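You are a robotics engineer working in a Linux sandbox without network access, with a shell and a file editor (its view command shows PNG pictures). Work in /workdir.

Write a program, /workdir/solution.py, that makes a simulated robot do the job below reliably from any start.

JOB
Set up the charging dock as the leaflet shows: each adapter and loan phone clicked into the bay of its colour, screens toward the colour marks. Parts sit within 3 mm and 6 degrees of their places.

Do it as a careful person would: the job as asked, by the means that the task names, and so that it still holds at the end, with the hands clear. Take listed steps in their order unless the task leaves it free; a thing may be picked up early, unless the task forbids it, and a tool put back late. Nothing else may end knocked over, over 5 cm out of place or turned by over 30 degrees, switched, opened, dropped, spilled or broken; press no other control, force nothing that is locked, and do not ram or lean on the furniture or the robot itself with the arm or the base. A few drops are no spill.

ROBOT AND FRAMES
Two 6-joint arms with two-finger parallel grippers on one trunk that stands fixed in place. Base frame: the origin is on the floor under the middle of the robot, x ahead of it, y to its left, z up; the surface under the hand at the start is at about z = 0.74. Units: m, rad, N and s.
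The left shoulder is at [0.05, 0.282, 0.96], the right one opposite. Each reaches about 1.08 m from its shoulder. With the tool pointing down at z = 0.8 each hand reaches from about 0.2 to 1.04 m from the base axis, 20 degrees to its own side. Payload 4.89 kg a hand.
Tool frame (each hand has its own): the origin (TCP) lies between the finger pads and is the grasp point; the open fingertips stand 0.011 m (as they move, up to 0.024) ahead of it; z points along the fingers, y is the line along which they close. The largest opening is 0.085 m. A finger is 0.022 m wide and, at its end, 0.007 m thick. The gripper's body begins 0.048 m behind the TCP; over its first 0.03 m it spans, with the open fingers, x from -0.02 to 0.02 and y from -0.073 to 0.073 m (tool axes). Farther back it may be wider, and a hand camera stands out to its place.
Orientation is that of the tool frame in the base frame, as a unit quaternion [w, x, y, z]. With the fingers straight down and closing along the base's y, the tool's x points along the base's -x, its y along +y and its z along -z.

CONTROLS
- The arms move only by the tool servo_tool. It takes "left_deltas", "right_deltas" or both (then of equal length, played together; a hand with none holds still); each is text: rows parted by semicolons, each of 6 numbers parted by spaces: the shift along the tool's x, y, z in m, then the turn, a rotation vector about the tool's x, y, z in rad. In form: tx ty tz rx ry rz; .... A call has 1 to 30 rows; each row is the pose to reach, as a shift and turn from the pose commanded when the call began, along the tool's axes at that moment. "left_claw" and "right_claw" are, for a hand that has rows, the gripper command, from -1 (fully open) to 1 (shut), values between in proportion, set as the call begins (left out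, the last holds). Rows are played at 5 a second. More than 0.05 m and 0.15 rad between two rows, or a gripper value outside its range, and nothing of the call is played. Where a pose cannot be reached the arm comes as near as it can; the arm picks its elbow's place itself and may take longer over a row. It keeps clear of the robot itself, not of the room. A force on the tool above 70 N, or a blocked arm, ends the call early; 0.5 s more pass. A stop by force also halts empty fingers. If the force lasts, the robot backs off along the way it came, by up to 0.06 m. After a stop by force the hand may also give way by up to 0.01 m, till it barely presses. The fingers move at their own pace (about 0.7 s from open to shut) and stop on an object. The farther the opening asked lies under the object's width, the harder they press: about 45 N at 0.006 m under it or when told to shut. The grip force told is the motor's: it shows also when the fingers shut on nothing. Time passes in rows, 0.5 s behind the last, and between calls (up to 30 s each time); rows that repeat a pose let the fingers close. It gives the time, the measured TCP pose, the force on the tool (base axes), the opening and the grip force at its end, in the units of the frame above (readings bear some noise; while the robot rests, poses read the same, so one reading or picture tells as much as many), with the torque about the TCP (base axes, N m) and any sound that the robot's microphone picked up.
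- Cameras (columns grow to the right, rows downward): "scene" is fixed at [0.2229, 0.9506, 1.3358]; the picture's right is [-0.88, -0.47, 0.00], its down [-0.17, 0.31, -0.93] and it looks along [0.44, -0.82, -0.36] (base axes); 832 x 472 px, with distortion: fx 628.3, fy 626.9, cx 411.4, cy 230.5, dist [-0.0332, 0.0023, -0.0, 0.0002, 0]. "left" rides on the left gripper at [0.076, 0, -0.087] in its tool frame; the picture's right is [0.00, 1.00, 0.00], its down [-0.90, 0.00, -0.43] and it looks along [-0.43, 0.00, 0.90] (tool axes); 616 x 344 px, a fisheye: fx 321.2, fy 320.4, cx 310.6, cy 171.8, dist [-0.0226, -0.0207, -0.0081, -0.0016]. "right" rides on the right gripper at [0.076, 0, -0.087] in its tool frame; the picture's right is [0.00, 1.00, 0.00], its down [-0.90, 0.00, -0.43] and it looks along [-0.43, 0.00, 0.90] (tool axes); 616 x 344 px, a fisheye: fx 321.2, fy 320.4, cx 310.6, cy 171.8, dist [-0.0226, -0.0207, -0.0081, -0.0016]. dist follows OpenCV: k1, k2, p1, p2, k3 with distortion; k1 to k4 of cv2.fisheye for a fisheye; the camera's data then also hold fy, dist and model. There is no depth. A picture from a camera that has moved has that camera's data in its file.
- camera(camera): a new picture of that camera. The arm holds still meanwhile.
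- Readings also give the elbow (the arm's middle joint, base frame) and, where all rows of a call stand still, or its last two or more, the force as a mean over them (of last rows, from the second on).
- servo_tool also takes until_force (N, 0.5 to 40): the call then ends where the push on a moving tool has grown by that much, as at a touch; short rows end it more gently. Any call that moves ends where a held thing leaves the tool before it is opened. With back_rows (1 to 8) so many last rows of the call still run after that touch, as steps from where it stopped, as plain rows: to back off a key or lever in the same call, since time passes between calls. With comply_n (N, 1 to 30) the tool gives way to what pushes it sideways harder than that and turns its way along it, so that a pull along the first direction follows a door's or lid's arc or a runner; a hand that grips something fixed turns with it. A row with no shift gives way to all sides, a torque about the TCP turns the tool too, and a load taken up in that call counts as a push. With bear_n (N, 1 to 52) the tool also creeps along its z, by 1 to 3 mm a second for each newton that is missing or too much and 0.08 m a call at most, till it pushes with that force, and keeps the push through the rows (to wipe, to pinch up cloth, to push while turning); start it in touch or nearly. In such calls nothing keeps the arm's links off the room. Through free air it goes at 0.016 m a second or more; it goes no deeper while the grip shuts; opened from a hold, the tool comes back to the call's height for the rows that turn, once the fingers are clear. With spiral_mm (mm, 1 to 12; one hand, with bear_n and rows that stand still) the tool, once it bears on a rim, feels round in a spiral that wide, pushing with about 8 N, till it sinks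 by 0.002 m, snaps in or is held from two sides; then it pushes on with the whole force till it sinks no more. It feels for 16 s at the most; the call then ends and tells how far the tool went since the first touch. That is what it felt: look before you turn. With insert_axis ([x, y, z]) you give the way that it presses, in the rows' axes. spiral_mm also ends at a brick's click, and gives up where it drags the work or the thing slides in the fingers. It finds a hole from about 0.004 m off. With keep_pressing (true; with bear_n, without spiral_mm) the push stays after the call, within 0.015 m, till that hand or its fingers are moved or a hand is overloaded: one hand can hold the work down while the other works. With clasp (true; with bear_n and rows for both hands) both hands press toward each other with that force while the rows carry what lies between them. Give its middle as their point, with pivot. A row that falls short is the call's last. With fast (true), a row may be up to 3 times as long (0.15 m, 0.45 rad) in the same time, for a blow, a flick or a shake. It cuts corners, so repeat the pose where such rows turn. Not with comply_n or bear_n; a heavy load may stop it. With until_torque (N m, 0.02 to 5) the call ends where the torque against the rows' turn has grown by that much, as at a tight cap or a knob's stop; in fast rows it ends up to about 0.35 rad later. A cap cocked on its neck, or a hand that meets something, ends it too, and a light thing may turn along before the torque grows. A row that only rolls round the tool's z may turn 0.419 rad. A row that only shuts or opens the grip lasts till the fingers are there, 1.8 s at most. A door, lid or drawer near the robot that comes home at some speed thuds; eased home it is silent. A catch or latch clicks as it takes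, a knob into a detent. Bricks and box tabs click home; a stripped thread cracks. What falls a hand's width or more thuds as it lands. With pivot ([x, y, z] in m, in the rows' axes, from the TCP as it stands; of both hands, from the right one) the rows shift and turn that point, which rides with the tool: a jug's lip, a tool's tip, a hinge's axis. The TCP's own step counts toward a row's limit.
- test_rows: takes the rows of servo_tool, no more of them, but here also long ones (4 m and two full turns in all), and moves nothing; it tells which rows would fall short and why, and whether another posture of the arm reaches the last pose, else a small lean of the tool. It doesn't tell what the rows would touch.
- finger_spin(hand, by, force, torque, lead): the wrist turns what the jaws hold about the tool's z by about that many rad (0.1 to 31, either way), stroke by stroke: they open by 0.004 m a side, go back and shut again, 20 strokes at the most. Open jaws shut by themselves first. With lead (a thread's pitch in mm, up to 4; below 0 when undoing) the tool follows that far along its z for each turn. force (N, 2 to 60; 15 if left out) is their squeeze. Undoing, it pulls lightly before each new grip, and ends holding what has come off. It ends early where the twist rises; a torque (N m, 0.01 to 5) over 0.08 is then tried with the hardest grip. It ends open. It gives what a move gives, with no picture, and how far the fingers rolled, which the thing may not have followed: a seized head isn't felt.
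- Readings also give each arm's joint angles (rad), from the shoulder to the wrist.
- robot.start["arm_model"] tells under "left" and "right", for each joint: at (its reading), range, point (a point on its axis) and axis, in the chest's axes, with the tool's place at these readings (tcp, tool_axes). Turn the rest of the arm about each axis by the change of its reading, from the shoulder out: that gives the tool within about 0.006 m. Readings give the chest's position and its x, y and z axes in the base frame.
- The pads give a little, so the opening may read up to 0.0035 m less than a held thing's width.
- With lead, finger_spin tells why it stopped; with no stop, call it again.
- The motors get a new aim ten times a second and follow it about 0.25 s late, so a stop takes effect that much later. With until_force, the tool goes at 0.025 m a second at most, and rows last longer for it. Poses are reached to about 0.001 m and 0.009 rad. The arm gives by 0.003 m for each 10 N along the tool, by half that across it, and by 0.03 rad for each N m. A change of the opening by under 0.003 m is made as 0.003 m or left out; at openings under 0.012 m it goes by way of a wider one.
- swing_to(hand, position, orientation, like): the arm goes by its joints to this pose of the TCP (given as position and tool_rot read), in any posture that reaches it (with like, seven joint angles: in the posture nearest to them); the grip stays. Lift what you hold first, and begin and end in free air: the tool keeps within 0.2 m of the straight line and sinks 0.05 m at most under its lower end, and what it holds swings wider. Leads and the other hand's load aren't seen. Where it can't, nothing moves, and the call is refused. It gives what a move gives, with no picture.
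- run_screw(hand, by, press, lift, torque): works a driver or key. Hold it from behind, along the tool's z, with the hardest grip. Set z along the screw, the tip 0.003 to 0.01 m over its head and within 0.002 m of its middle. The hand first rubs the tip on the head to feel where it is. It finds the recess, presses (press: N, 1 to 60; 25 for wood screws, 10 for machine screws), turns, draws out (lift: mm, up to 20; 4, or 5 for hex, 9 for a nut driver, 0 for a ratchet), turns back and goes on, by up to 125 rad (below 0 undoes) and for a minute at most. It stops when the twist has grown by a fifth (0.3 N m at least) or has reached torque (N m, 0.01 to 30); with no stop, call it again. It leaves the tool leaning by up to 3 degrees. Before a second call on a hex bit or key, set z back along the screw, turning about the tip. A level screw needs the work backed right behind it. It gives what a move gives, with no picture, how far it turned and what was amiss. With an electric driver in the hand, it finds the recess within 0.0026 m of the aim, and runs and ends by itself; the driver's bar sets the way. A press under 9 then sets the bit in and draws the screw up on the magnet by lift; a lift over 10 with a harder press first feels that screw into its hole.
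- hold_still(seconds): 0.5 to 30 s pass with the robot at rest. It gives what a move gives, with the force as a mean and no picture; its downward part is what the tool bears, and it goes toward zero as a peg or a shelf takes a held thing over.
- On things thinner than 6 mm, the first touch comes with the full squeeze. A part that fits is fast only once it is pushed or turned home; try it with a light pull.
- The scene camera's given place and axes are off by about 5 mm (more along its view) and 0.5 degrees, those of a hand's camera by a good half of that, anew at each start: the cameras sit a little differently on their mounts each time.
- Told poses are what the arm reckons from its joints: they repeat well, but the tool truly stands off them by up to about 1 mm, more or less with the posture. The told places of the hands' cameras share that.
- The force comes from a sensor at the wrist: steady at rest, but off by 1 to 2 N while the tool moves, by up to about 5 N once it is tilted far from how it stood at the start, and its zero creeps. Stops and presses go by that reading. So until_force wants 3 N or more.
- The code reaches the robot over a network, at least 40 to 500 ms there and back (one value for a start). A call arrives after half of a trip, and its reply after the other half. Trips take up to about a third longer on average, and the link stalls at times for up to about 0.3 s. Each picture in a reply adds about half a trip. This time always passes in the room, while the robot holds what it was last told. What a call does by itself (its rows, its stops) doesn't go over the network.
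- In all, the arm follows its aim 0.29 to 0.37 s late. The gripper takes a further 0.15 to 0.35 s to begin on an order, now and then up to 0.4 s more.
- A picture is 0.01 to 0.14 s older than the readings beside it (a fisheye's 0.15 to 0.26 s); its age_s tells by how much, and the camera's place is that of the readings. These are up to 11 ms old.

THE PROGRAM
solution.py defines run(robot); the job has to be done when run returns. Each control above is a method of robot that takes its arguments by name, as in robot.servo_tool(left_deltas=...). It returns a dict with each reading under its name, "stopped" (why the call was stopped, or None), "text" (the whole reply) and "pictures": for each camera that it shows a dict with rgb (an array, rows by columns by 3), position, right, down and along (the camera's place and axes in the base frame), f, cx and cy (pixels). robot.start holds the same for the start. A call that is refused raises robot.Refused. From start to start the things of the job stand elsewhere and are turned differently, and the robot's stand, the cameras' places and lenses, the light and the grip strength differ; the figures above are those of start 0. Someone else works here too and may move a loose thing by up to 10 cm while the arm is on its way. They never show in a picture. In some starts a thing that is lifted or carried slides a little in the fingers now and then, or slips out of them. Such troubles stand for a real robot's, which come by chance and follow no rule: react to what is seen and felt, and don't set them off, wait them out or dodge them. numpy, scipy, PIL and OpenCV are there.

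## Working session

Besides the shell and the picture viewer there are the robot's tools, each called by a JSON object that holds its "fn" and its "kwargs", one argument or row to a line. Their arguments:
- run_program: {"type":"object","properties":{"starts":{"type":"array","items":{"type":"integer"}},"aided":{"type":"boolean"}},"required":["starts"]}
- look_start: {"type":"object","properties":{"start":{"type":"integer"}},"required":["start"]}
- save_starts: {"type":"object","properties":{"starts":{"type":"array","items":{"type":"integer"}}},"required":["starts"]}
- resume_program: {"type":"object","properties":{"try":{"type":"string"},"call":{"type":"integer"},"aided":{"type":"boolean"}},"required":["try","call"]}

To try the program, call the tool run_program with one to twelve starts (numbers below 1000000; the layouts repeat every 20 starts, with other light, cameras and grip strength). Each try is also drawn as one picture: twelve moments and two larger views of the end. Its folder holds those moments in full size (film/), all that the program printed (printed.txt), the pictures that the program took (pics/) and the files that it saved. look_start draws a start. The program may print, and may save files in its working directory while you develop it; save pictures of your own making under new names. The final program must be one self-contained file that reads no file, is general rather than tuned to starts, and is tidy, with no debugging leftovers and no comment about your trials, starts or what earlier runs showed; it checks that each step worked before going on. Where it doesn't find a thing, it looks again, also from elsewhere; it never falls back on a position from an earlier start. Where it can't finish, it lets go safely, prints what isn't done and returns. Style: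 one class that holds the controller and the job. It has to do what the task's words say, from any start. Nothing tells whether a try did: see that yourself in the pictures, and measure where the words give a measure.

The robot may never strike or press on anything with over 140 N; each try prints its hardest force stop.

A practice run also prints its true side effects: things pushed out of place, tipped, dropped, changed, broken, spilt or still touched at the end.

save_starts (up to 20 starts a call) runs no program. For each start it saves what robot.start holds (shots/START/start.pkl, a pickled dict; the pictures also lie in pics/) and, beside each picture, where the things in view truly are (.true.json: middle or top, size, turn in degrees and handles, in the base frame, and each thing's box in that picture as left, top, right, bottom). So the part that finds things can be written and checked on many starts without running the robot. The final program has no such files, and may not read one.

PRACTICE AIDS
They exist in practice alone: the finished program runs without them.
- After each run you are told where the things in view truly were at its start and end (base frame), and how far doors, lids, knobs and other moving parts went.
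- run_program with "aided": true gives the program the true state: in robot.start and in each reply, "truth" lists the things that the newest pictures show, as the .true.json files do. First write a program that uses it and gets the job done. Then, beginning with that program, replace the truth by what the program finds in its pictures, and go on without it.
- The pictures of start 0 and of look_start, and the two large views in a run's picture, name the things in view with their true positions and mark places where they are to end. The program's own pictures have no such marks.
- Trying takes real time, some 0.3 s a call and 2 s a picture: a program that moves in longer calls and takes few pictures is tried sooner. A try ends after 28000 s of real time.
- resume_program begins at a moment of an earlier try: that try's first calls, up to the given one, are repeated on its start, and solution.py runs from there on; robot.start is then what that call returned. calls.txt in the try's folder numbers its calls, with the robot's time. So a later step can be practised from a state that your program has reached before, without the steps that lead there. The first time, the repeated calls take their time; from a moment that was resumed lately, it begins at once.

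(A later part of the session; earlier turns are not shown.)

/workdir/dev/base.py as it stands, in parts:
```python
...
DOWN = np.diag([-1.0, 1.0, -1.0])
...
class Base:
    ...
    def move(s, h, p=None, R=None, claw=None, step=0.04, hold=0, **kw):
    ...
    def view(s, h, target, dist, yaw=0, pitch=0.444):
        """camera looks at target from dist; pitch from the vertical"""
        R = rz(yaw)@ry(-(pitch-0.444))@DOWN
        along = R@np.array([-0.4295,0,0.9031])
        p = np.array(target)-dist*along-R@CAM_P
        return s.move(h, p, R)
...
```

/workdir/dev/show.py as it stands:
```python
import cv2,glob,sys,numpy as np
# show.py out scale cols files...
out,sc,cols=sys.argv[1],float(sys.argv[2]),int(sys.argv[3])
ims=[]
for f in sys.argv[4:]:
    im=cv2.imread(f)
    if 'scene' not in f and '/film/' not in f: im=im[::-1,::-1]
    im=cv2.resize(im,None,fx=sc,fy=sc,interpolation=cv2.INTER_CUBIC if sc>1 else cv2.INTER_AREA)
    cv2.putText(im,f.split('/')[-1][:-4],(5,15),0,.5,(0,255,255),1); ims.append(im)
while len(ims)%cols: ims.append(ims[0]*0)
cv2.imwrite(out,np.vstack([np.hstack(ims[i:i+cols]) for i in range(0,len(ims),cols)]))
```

View /workdir/dev/a.png

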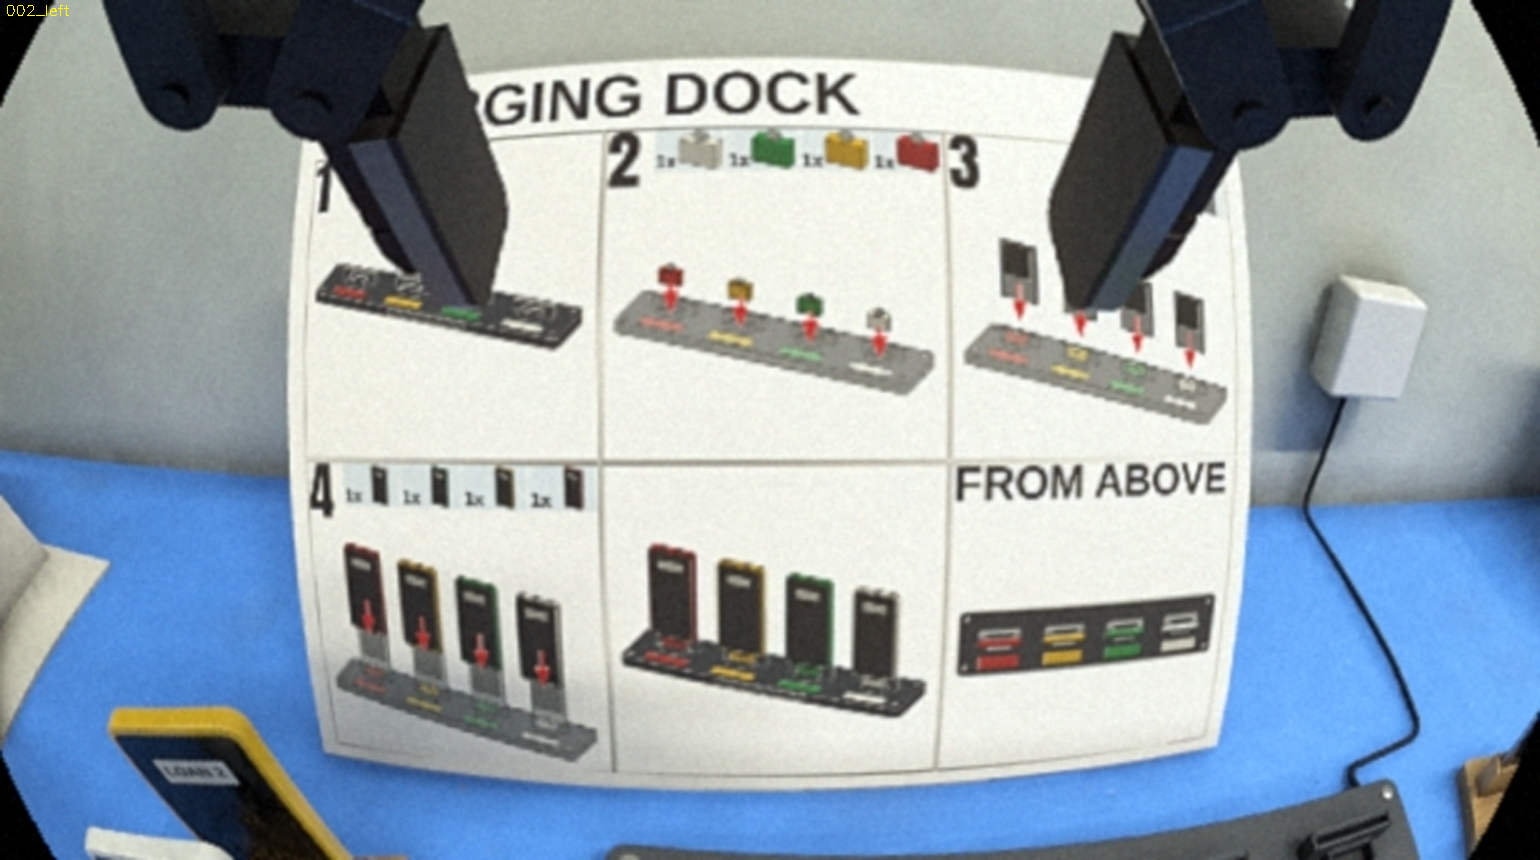

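View /workdir/dev/b.png

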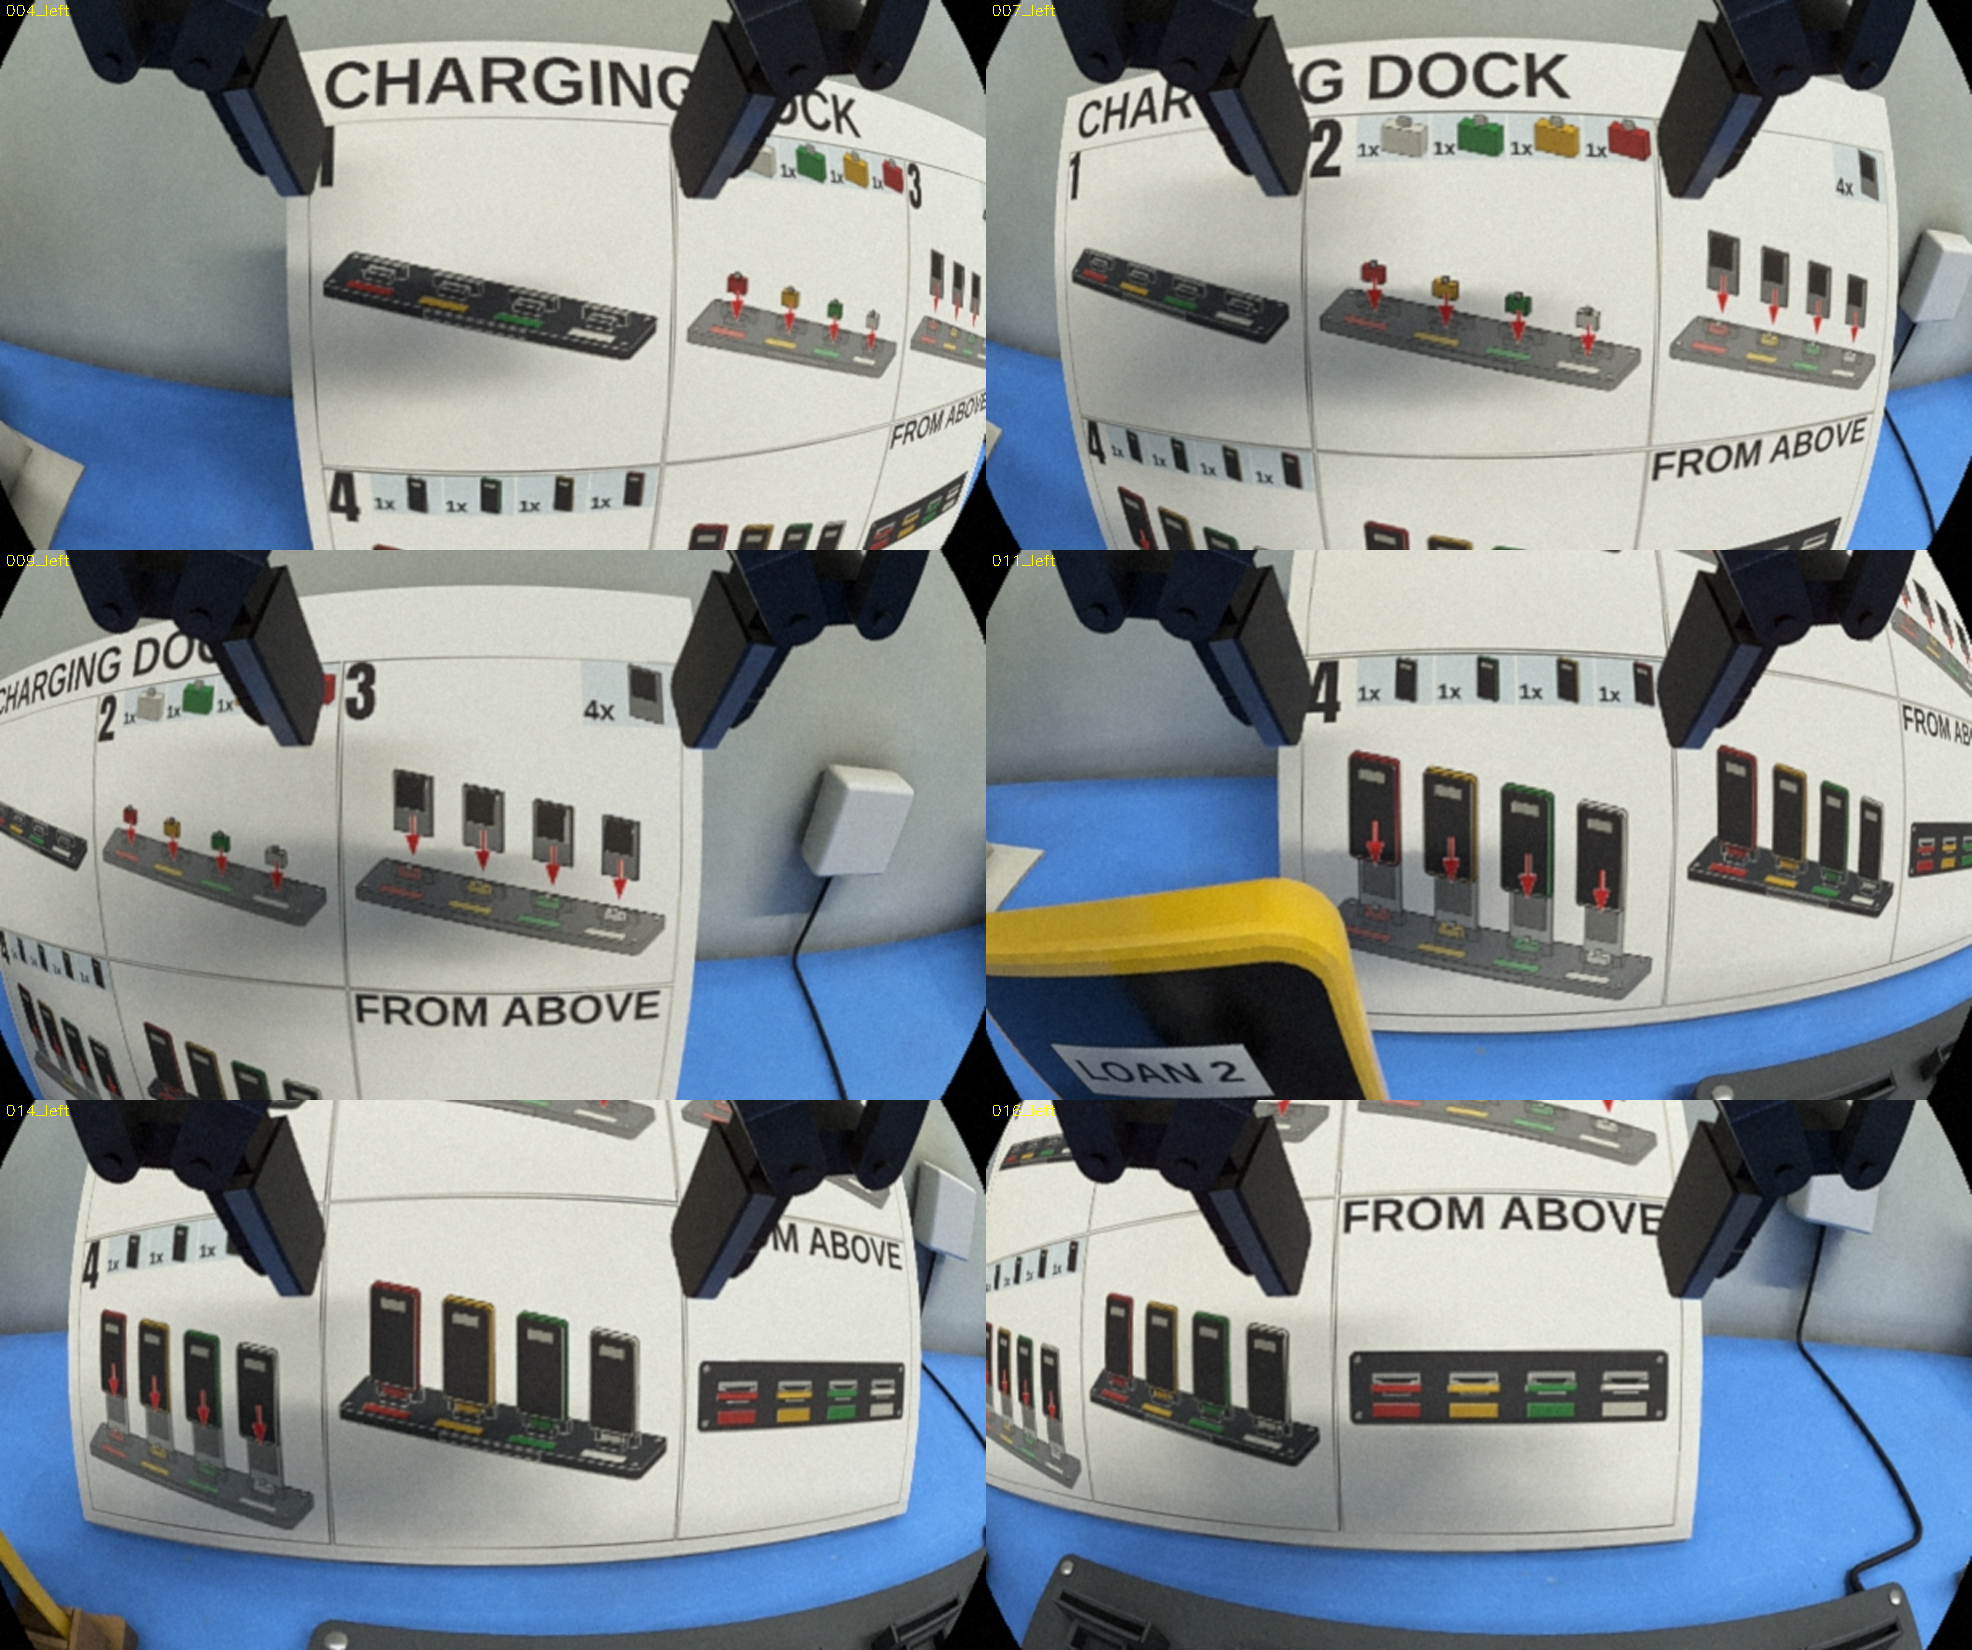

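View /workdir/dev/c.png

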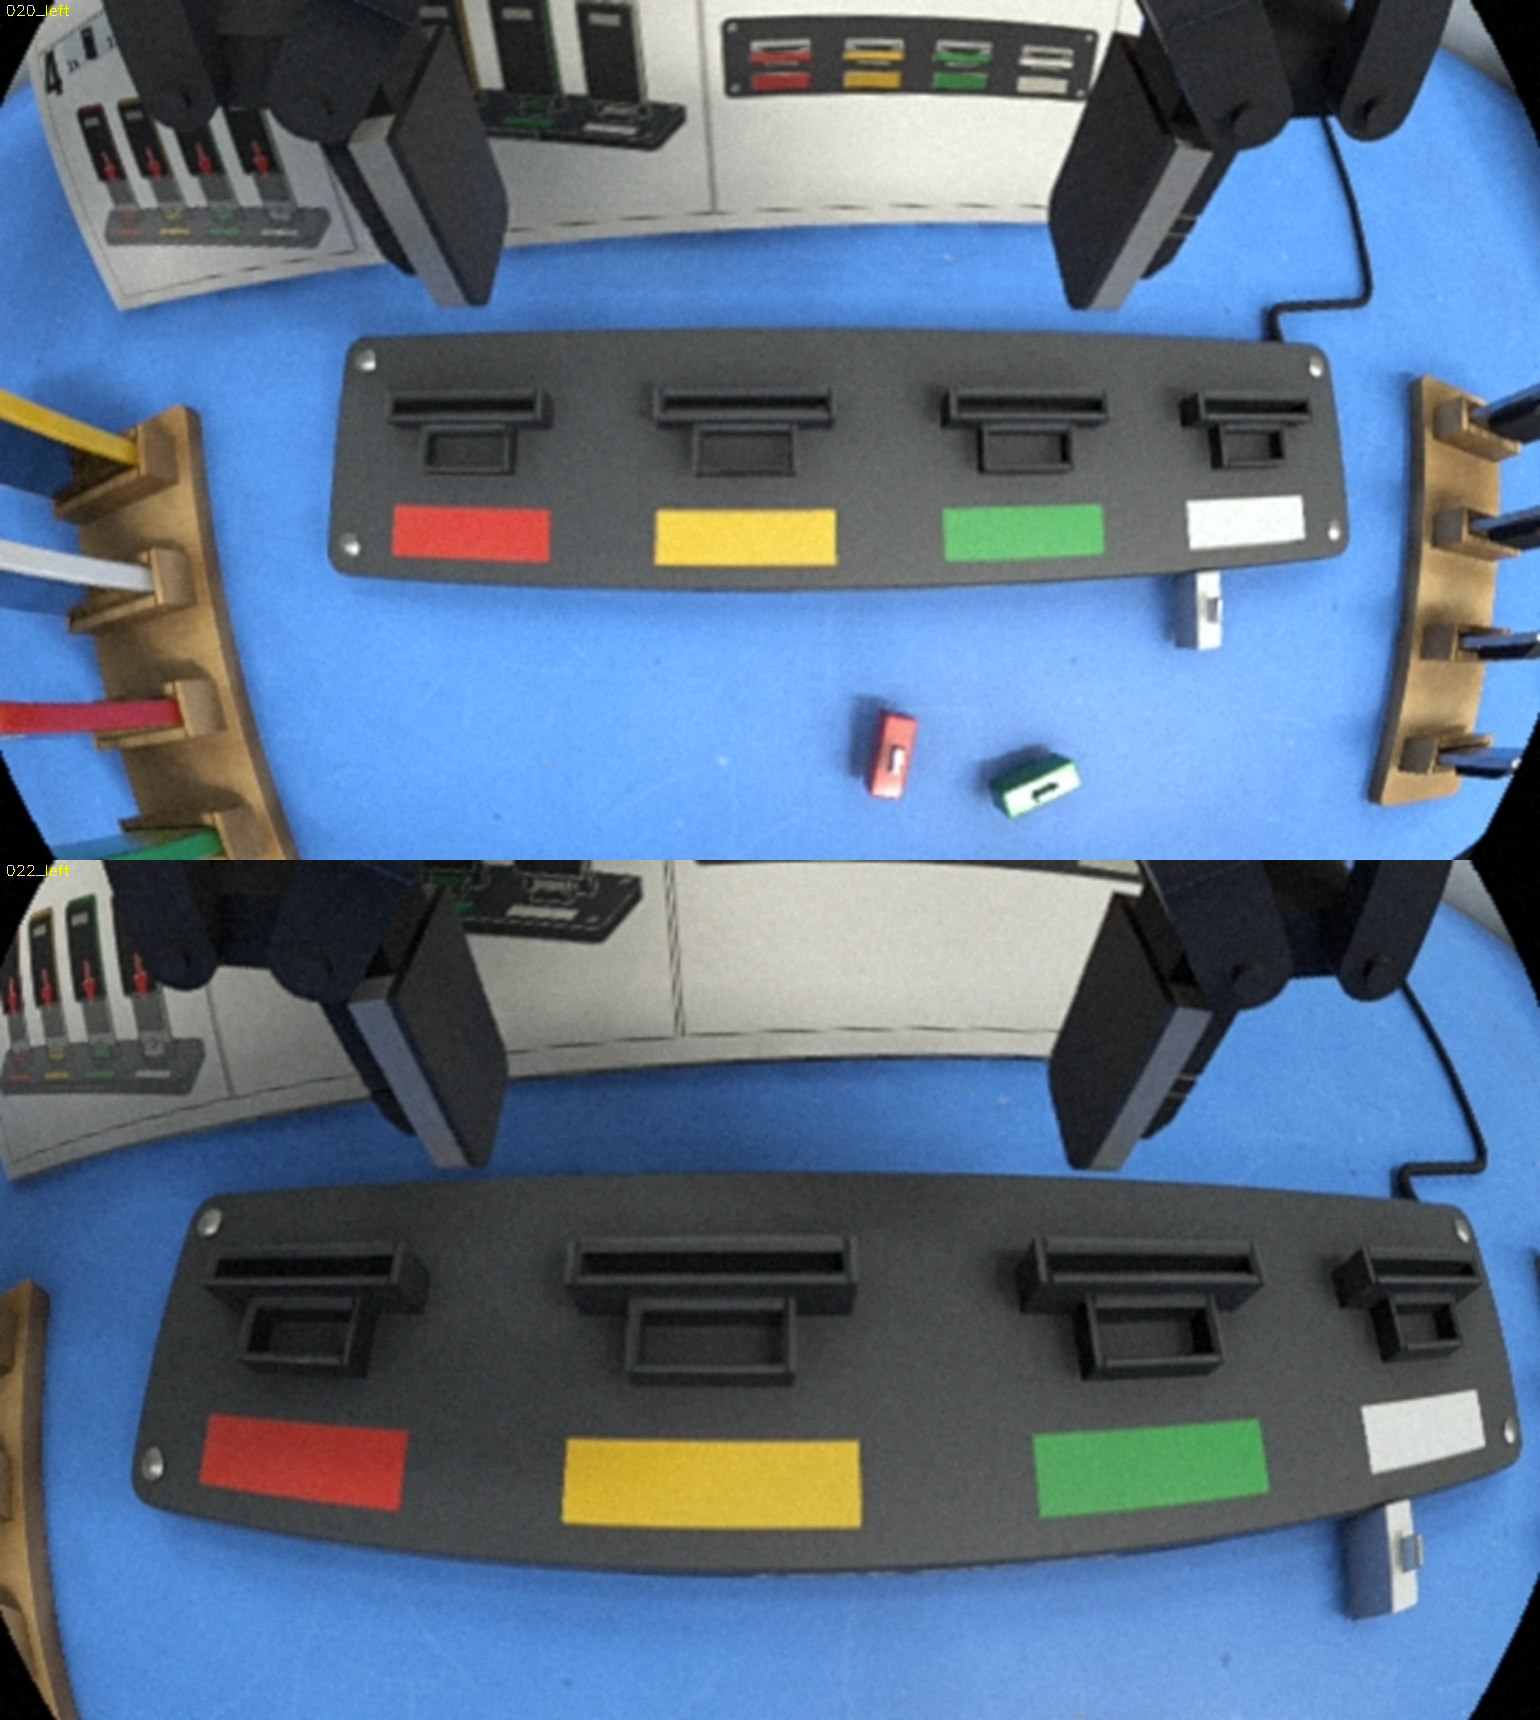

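```bash
cd /workdir; cat dev/base.py > solution.py; cat >> solution.py <<'E'
def run(robot):
    b = Base(robot)
    log=[]
    def pic(h,tag):
        p=b.pic(h); log.append((tag,h,p,{k:v for k,v in b.last.items() if k.startswith(('left','right'))}))
    c=np.array([0.81,0.01,0.752])
    b.move('right',[0.55,-0.4,1.05],DOWN)
    b.move('left',[0.7,0.1,1.0],DOWN)
    for dy,d,yaw,pitch in [(0,.25,0,.444),(0.06,.17,0,.444),(-0.06,.17,0,.444),(0,.17,0,.1),(0,.17,0,.9),(0.04,.14,0,1.15),(0,.2,0.8,.444),(0,.18,1.57,.444),(0.04,.16,1.57,.9),(0,.3,1.57,.444),(0,.2,-0.8,.444),(0,.18,-1.57,.444),(0,.3,-1.57,.444)]:
        r=b.view('left',c+[0,dy,0],d,yaw,pitch); print(r['stopped'],r['left_position'])
        pic('left','dock')
    b.move('left',[0.7,0.1,1.0],DOWN)
    for t,d,yaw,pitch in [([0.706,-0.048,0.755],.16,0.33,.444),([0.706,-0.048,0.755],.14,0.33,1.1),([0.706,-0.048,0.755],.16,-1.24,.444)]:
        b.view('left',t,d,yaw,pitch); pic('left','adapter')
    b.move('left',[0.65,0.1,1.0],DOWN)
    for t,d,yaw,pitch in [([0.71,0.269,0.87],.18,0.31,.444),([0.664,0.254,0.83],.2,0.31,.9),([0.71,0.269,0.87],.2,0.31,.444),([0.73,0.275,0.87],.2,1.88,.444),([0.73,0.275,0.83],.22,1.88,1.0)]:
        b.view('left',t,d,yaw,pitch); pic('left','phone')
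    b.move('left',[0.6,0.35,1.05],DOWN)
    b.move('right',[0.7,-0.1,1.0],DOWN)
    for dy,d,yaw,pitch in [(0,.25,0,.444),(0.06,.17,0,.444),(-0.06,.17,0,.444),(0,.17,0,.1),(0,.17,0,.9),(0,.2,0.8,.444),(0,.2,1.57,.444),(0,.2,-0.8,.444),(0,.2,-1.57,.444)]:
        r=b.view('right',c+[0,dy,0],d,yaw,pitch); print(r['stopped'],r['right_position'])
        pic('right','dock')
    b.move('right',[0.7,-0.2,1.0],DOWN)
    for t,d,yaw,pitch in [([0.722,-0.263,0.82],.18,-0.21,.444),([0.675,-0.254,0.80],.16,-0.21,1.1),([0.722,-0.263,0.82],.22,-0.21,.444),([0.745,-0.268,0.82],.18,-1.78,.444),([0.722,-0.263,0.80],.17,-1.78,1.0)]:
        b.view('right',t,d,yaw,pitch); pic('right','rest')
    b.move('right',[0.6,-0.3,1.05],DOWN)
    pickle.dump(log,open('log.pkl','wb'))
E
```

```text
(no output)
```

{"fn": "run_program", "kwargs": {
  "starts": [12],
  "aided": true
}}

```text
start 12: the program ran to its end; ended at 118 s after 78 calls; force stops 0; side effects: none; picture: runs/004_start12/film.png
truly, at the start (base frame, m): back rest middle [0.675, -0.254, 0.79], turned -102.0 degrees; back rest middle [0.722, -0.263, 0.79], turned -102.0 degrees; back rest middle [0.769, -0.273, 0.79], turned -102.0 degrees; back rest middle [0.816, -0.283, 0.79], turned -102.0 degrees; charging adapter middle [0.721, 0.0, 0.752], turned -11.0 degrees; loan phone middle [0.71, 0.269, 0.814], turned -72.0 degrees; charging adapter middle [0.648, -0.048, 0.752], turned 159.0 degrees; loan phone middle [0.801, 0.298, 0.814], turned -72.0 degrees; charging adapter middle [0.706, -0.048, 0.752], turned -71.0 degrees; loan phone middle [0.664, 0.254, 0.814], turned -72.0 degrees; charging adapter middle [0.759, -0.11, 0.752], turned -180.0 degrees; loan phone middle [0.755, 0.284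, 0.814], turned -72.0 degrees; phone holder middle [0.733, 0.276, 0.757], turned -72.0 degrees; rubber buffer middle [0.56, 0.496, 0.745], turned -90.0 degrees; thumb nut middle [0.49, 0.496, 0.747], turned -90.0 degrees; leaflet middle [0.988, 0.127, 0.873], turned -87.0 degrees
truly, at the end (base frame, m): back rest middle [0.675, -0.254, 0.79], turned -102.0 degrees; back rest middle [0.722, -0.263, 0.79], turned -102.0 degrees; back rest middle [0.769, -0.273, 0.79], turned -102.0 degrees; back rest middle [0.816, -0.283, 0.79], turned -102.0 degrees; charging adapter middle [0.721, 0.0, 0.752], turned -11.0 degrees; loan phone middle [0.71, 0.269, 0.814], turned -72.0 degrees; charging adapter middle [0.648, -0.048, 0.752], turned 159.0 degrees; loan phone middle [0.801, 0.298, 0.814], turned -72.0 degrees; charging adapter middle [0.706, -0.048, 0.752], turned -71.0 degrees; loan phone middle [0.664, 0.254, 0.814], turned -72.0 degrees; charging adapter middle [0.759, -0.11, 0.752], turned -180.0 degrees; loan phone middle [0.755, 0.284, 0.814], turned -72.0 degrees; back rest holder middle [0.748, -0.269, 0.757], turned -102.0 degrees; phone holder middle [0.733, 0.276, 0.757], turned -72.0 degrees; rubber buffer middle [0.56, 0.496, 0.745], turned -90.0 degrees; power supply middle [0.715, -0.505, 0.795], turned -90.0 degrees
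None [0.7786, 0.0103, 0.8907]
None [0.8137, 0.0698, 0.8192]
None [0.8135, -0.0495, 0.8176]
None [0.8241, -0.0168, 0.8156]
None [0.783, 0.0091, 0.8126]
None [0.7964, 0.0506, 0.7928]
None [0.8022, 0.0023, 0.8454]
None [0.8109, 0.0089, 0.8272]
None [0.8102, 0.0315, 0.8071]
None [0.8104, -0.0427, 0.9361]
None [0.8032, 0.0162, 0.845]
None [0.8101, 0.011, 0.8276]
None [0.8094, 0.0629, 0.9356]
None [0.7789, 0.01, 0.8906]
None [0.8127, 0.0703, 0.8186]
None [0.8134, -0.0507, 0.8186]
None [0.8267, -0.0105, 0.815]
None [0.7835, 0.0102, 0.8135]
None [0.8024, 0.0023, 0.8459]
None [0.8105, 0.0004, 0.8451]
None [0.8031, 0.0173, 0.8454]
None [0.8097, 0.0197, 0.8456]
```

```bash
cd /workdir; ls runs/004_start12 ; P=runs/004_start12/pics; L=($(ls $P/*.png | grep -v 000_)); echo ${#L[@]}; python3 dev/show.py dev/a.png 1.6 2 ${L[3]} ${L[4]} ${L[5]} ${L[7]} ${L[8]} ${L[14]};  python3 dev/show.py dev/b.png 1.6 2 ${L[16]} ${L[17]} ${L[19]} ${L[20]} ${L[30]} ${L[31]} ${L[33]} ${L[34]}
```

```text
calls.txt
film
film.png
log.pkl
pics
printed.txt
solution.py
35
```

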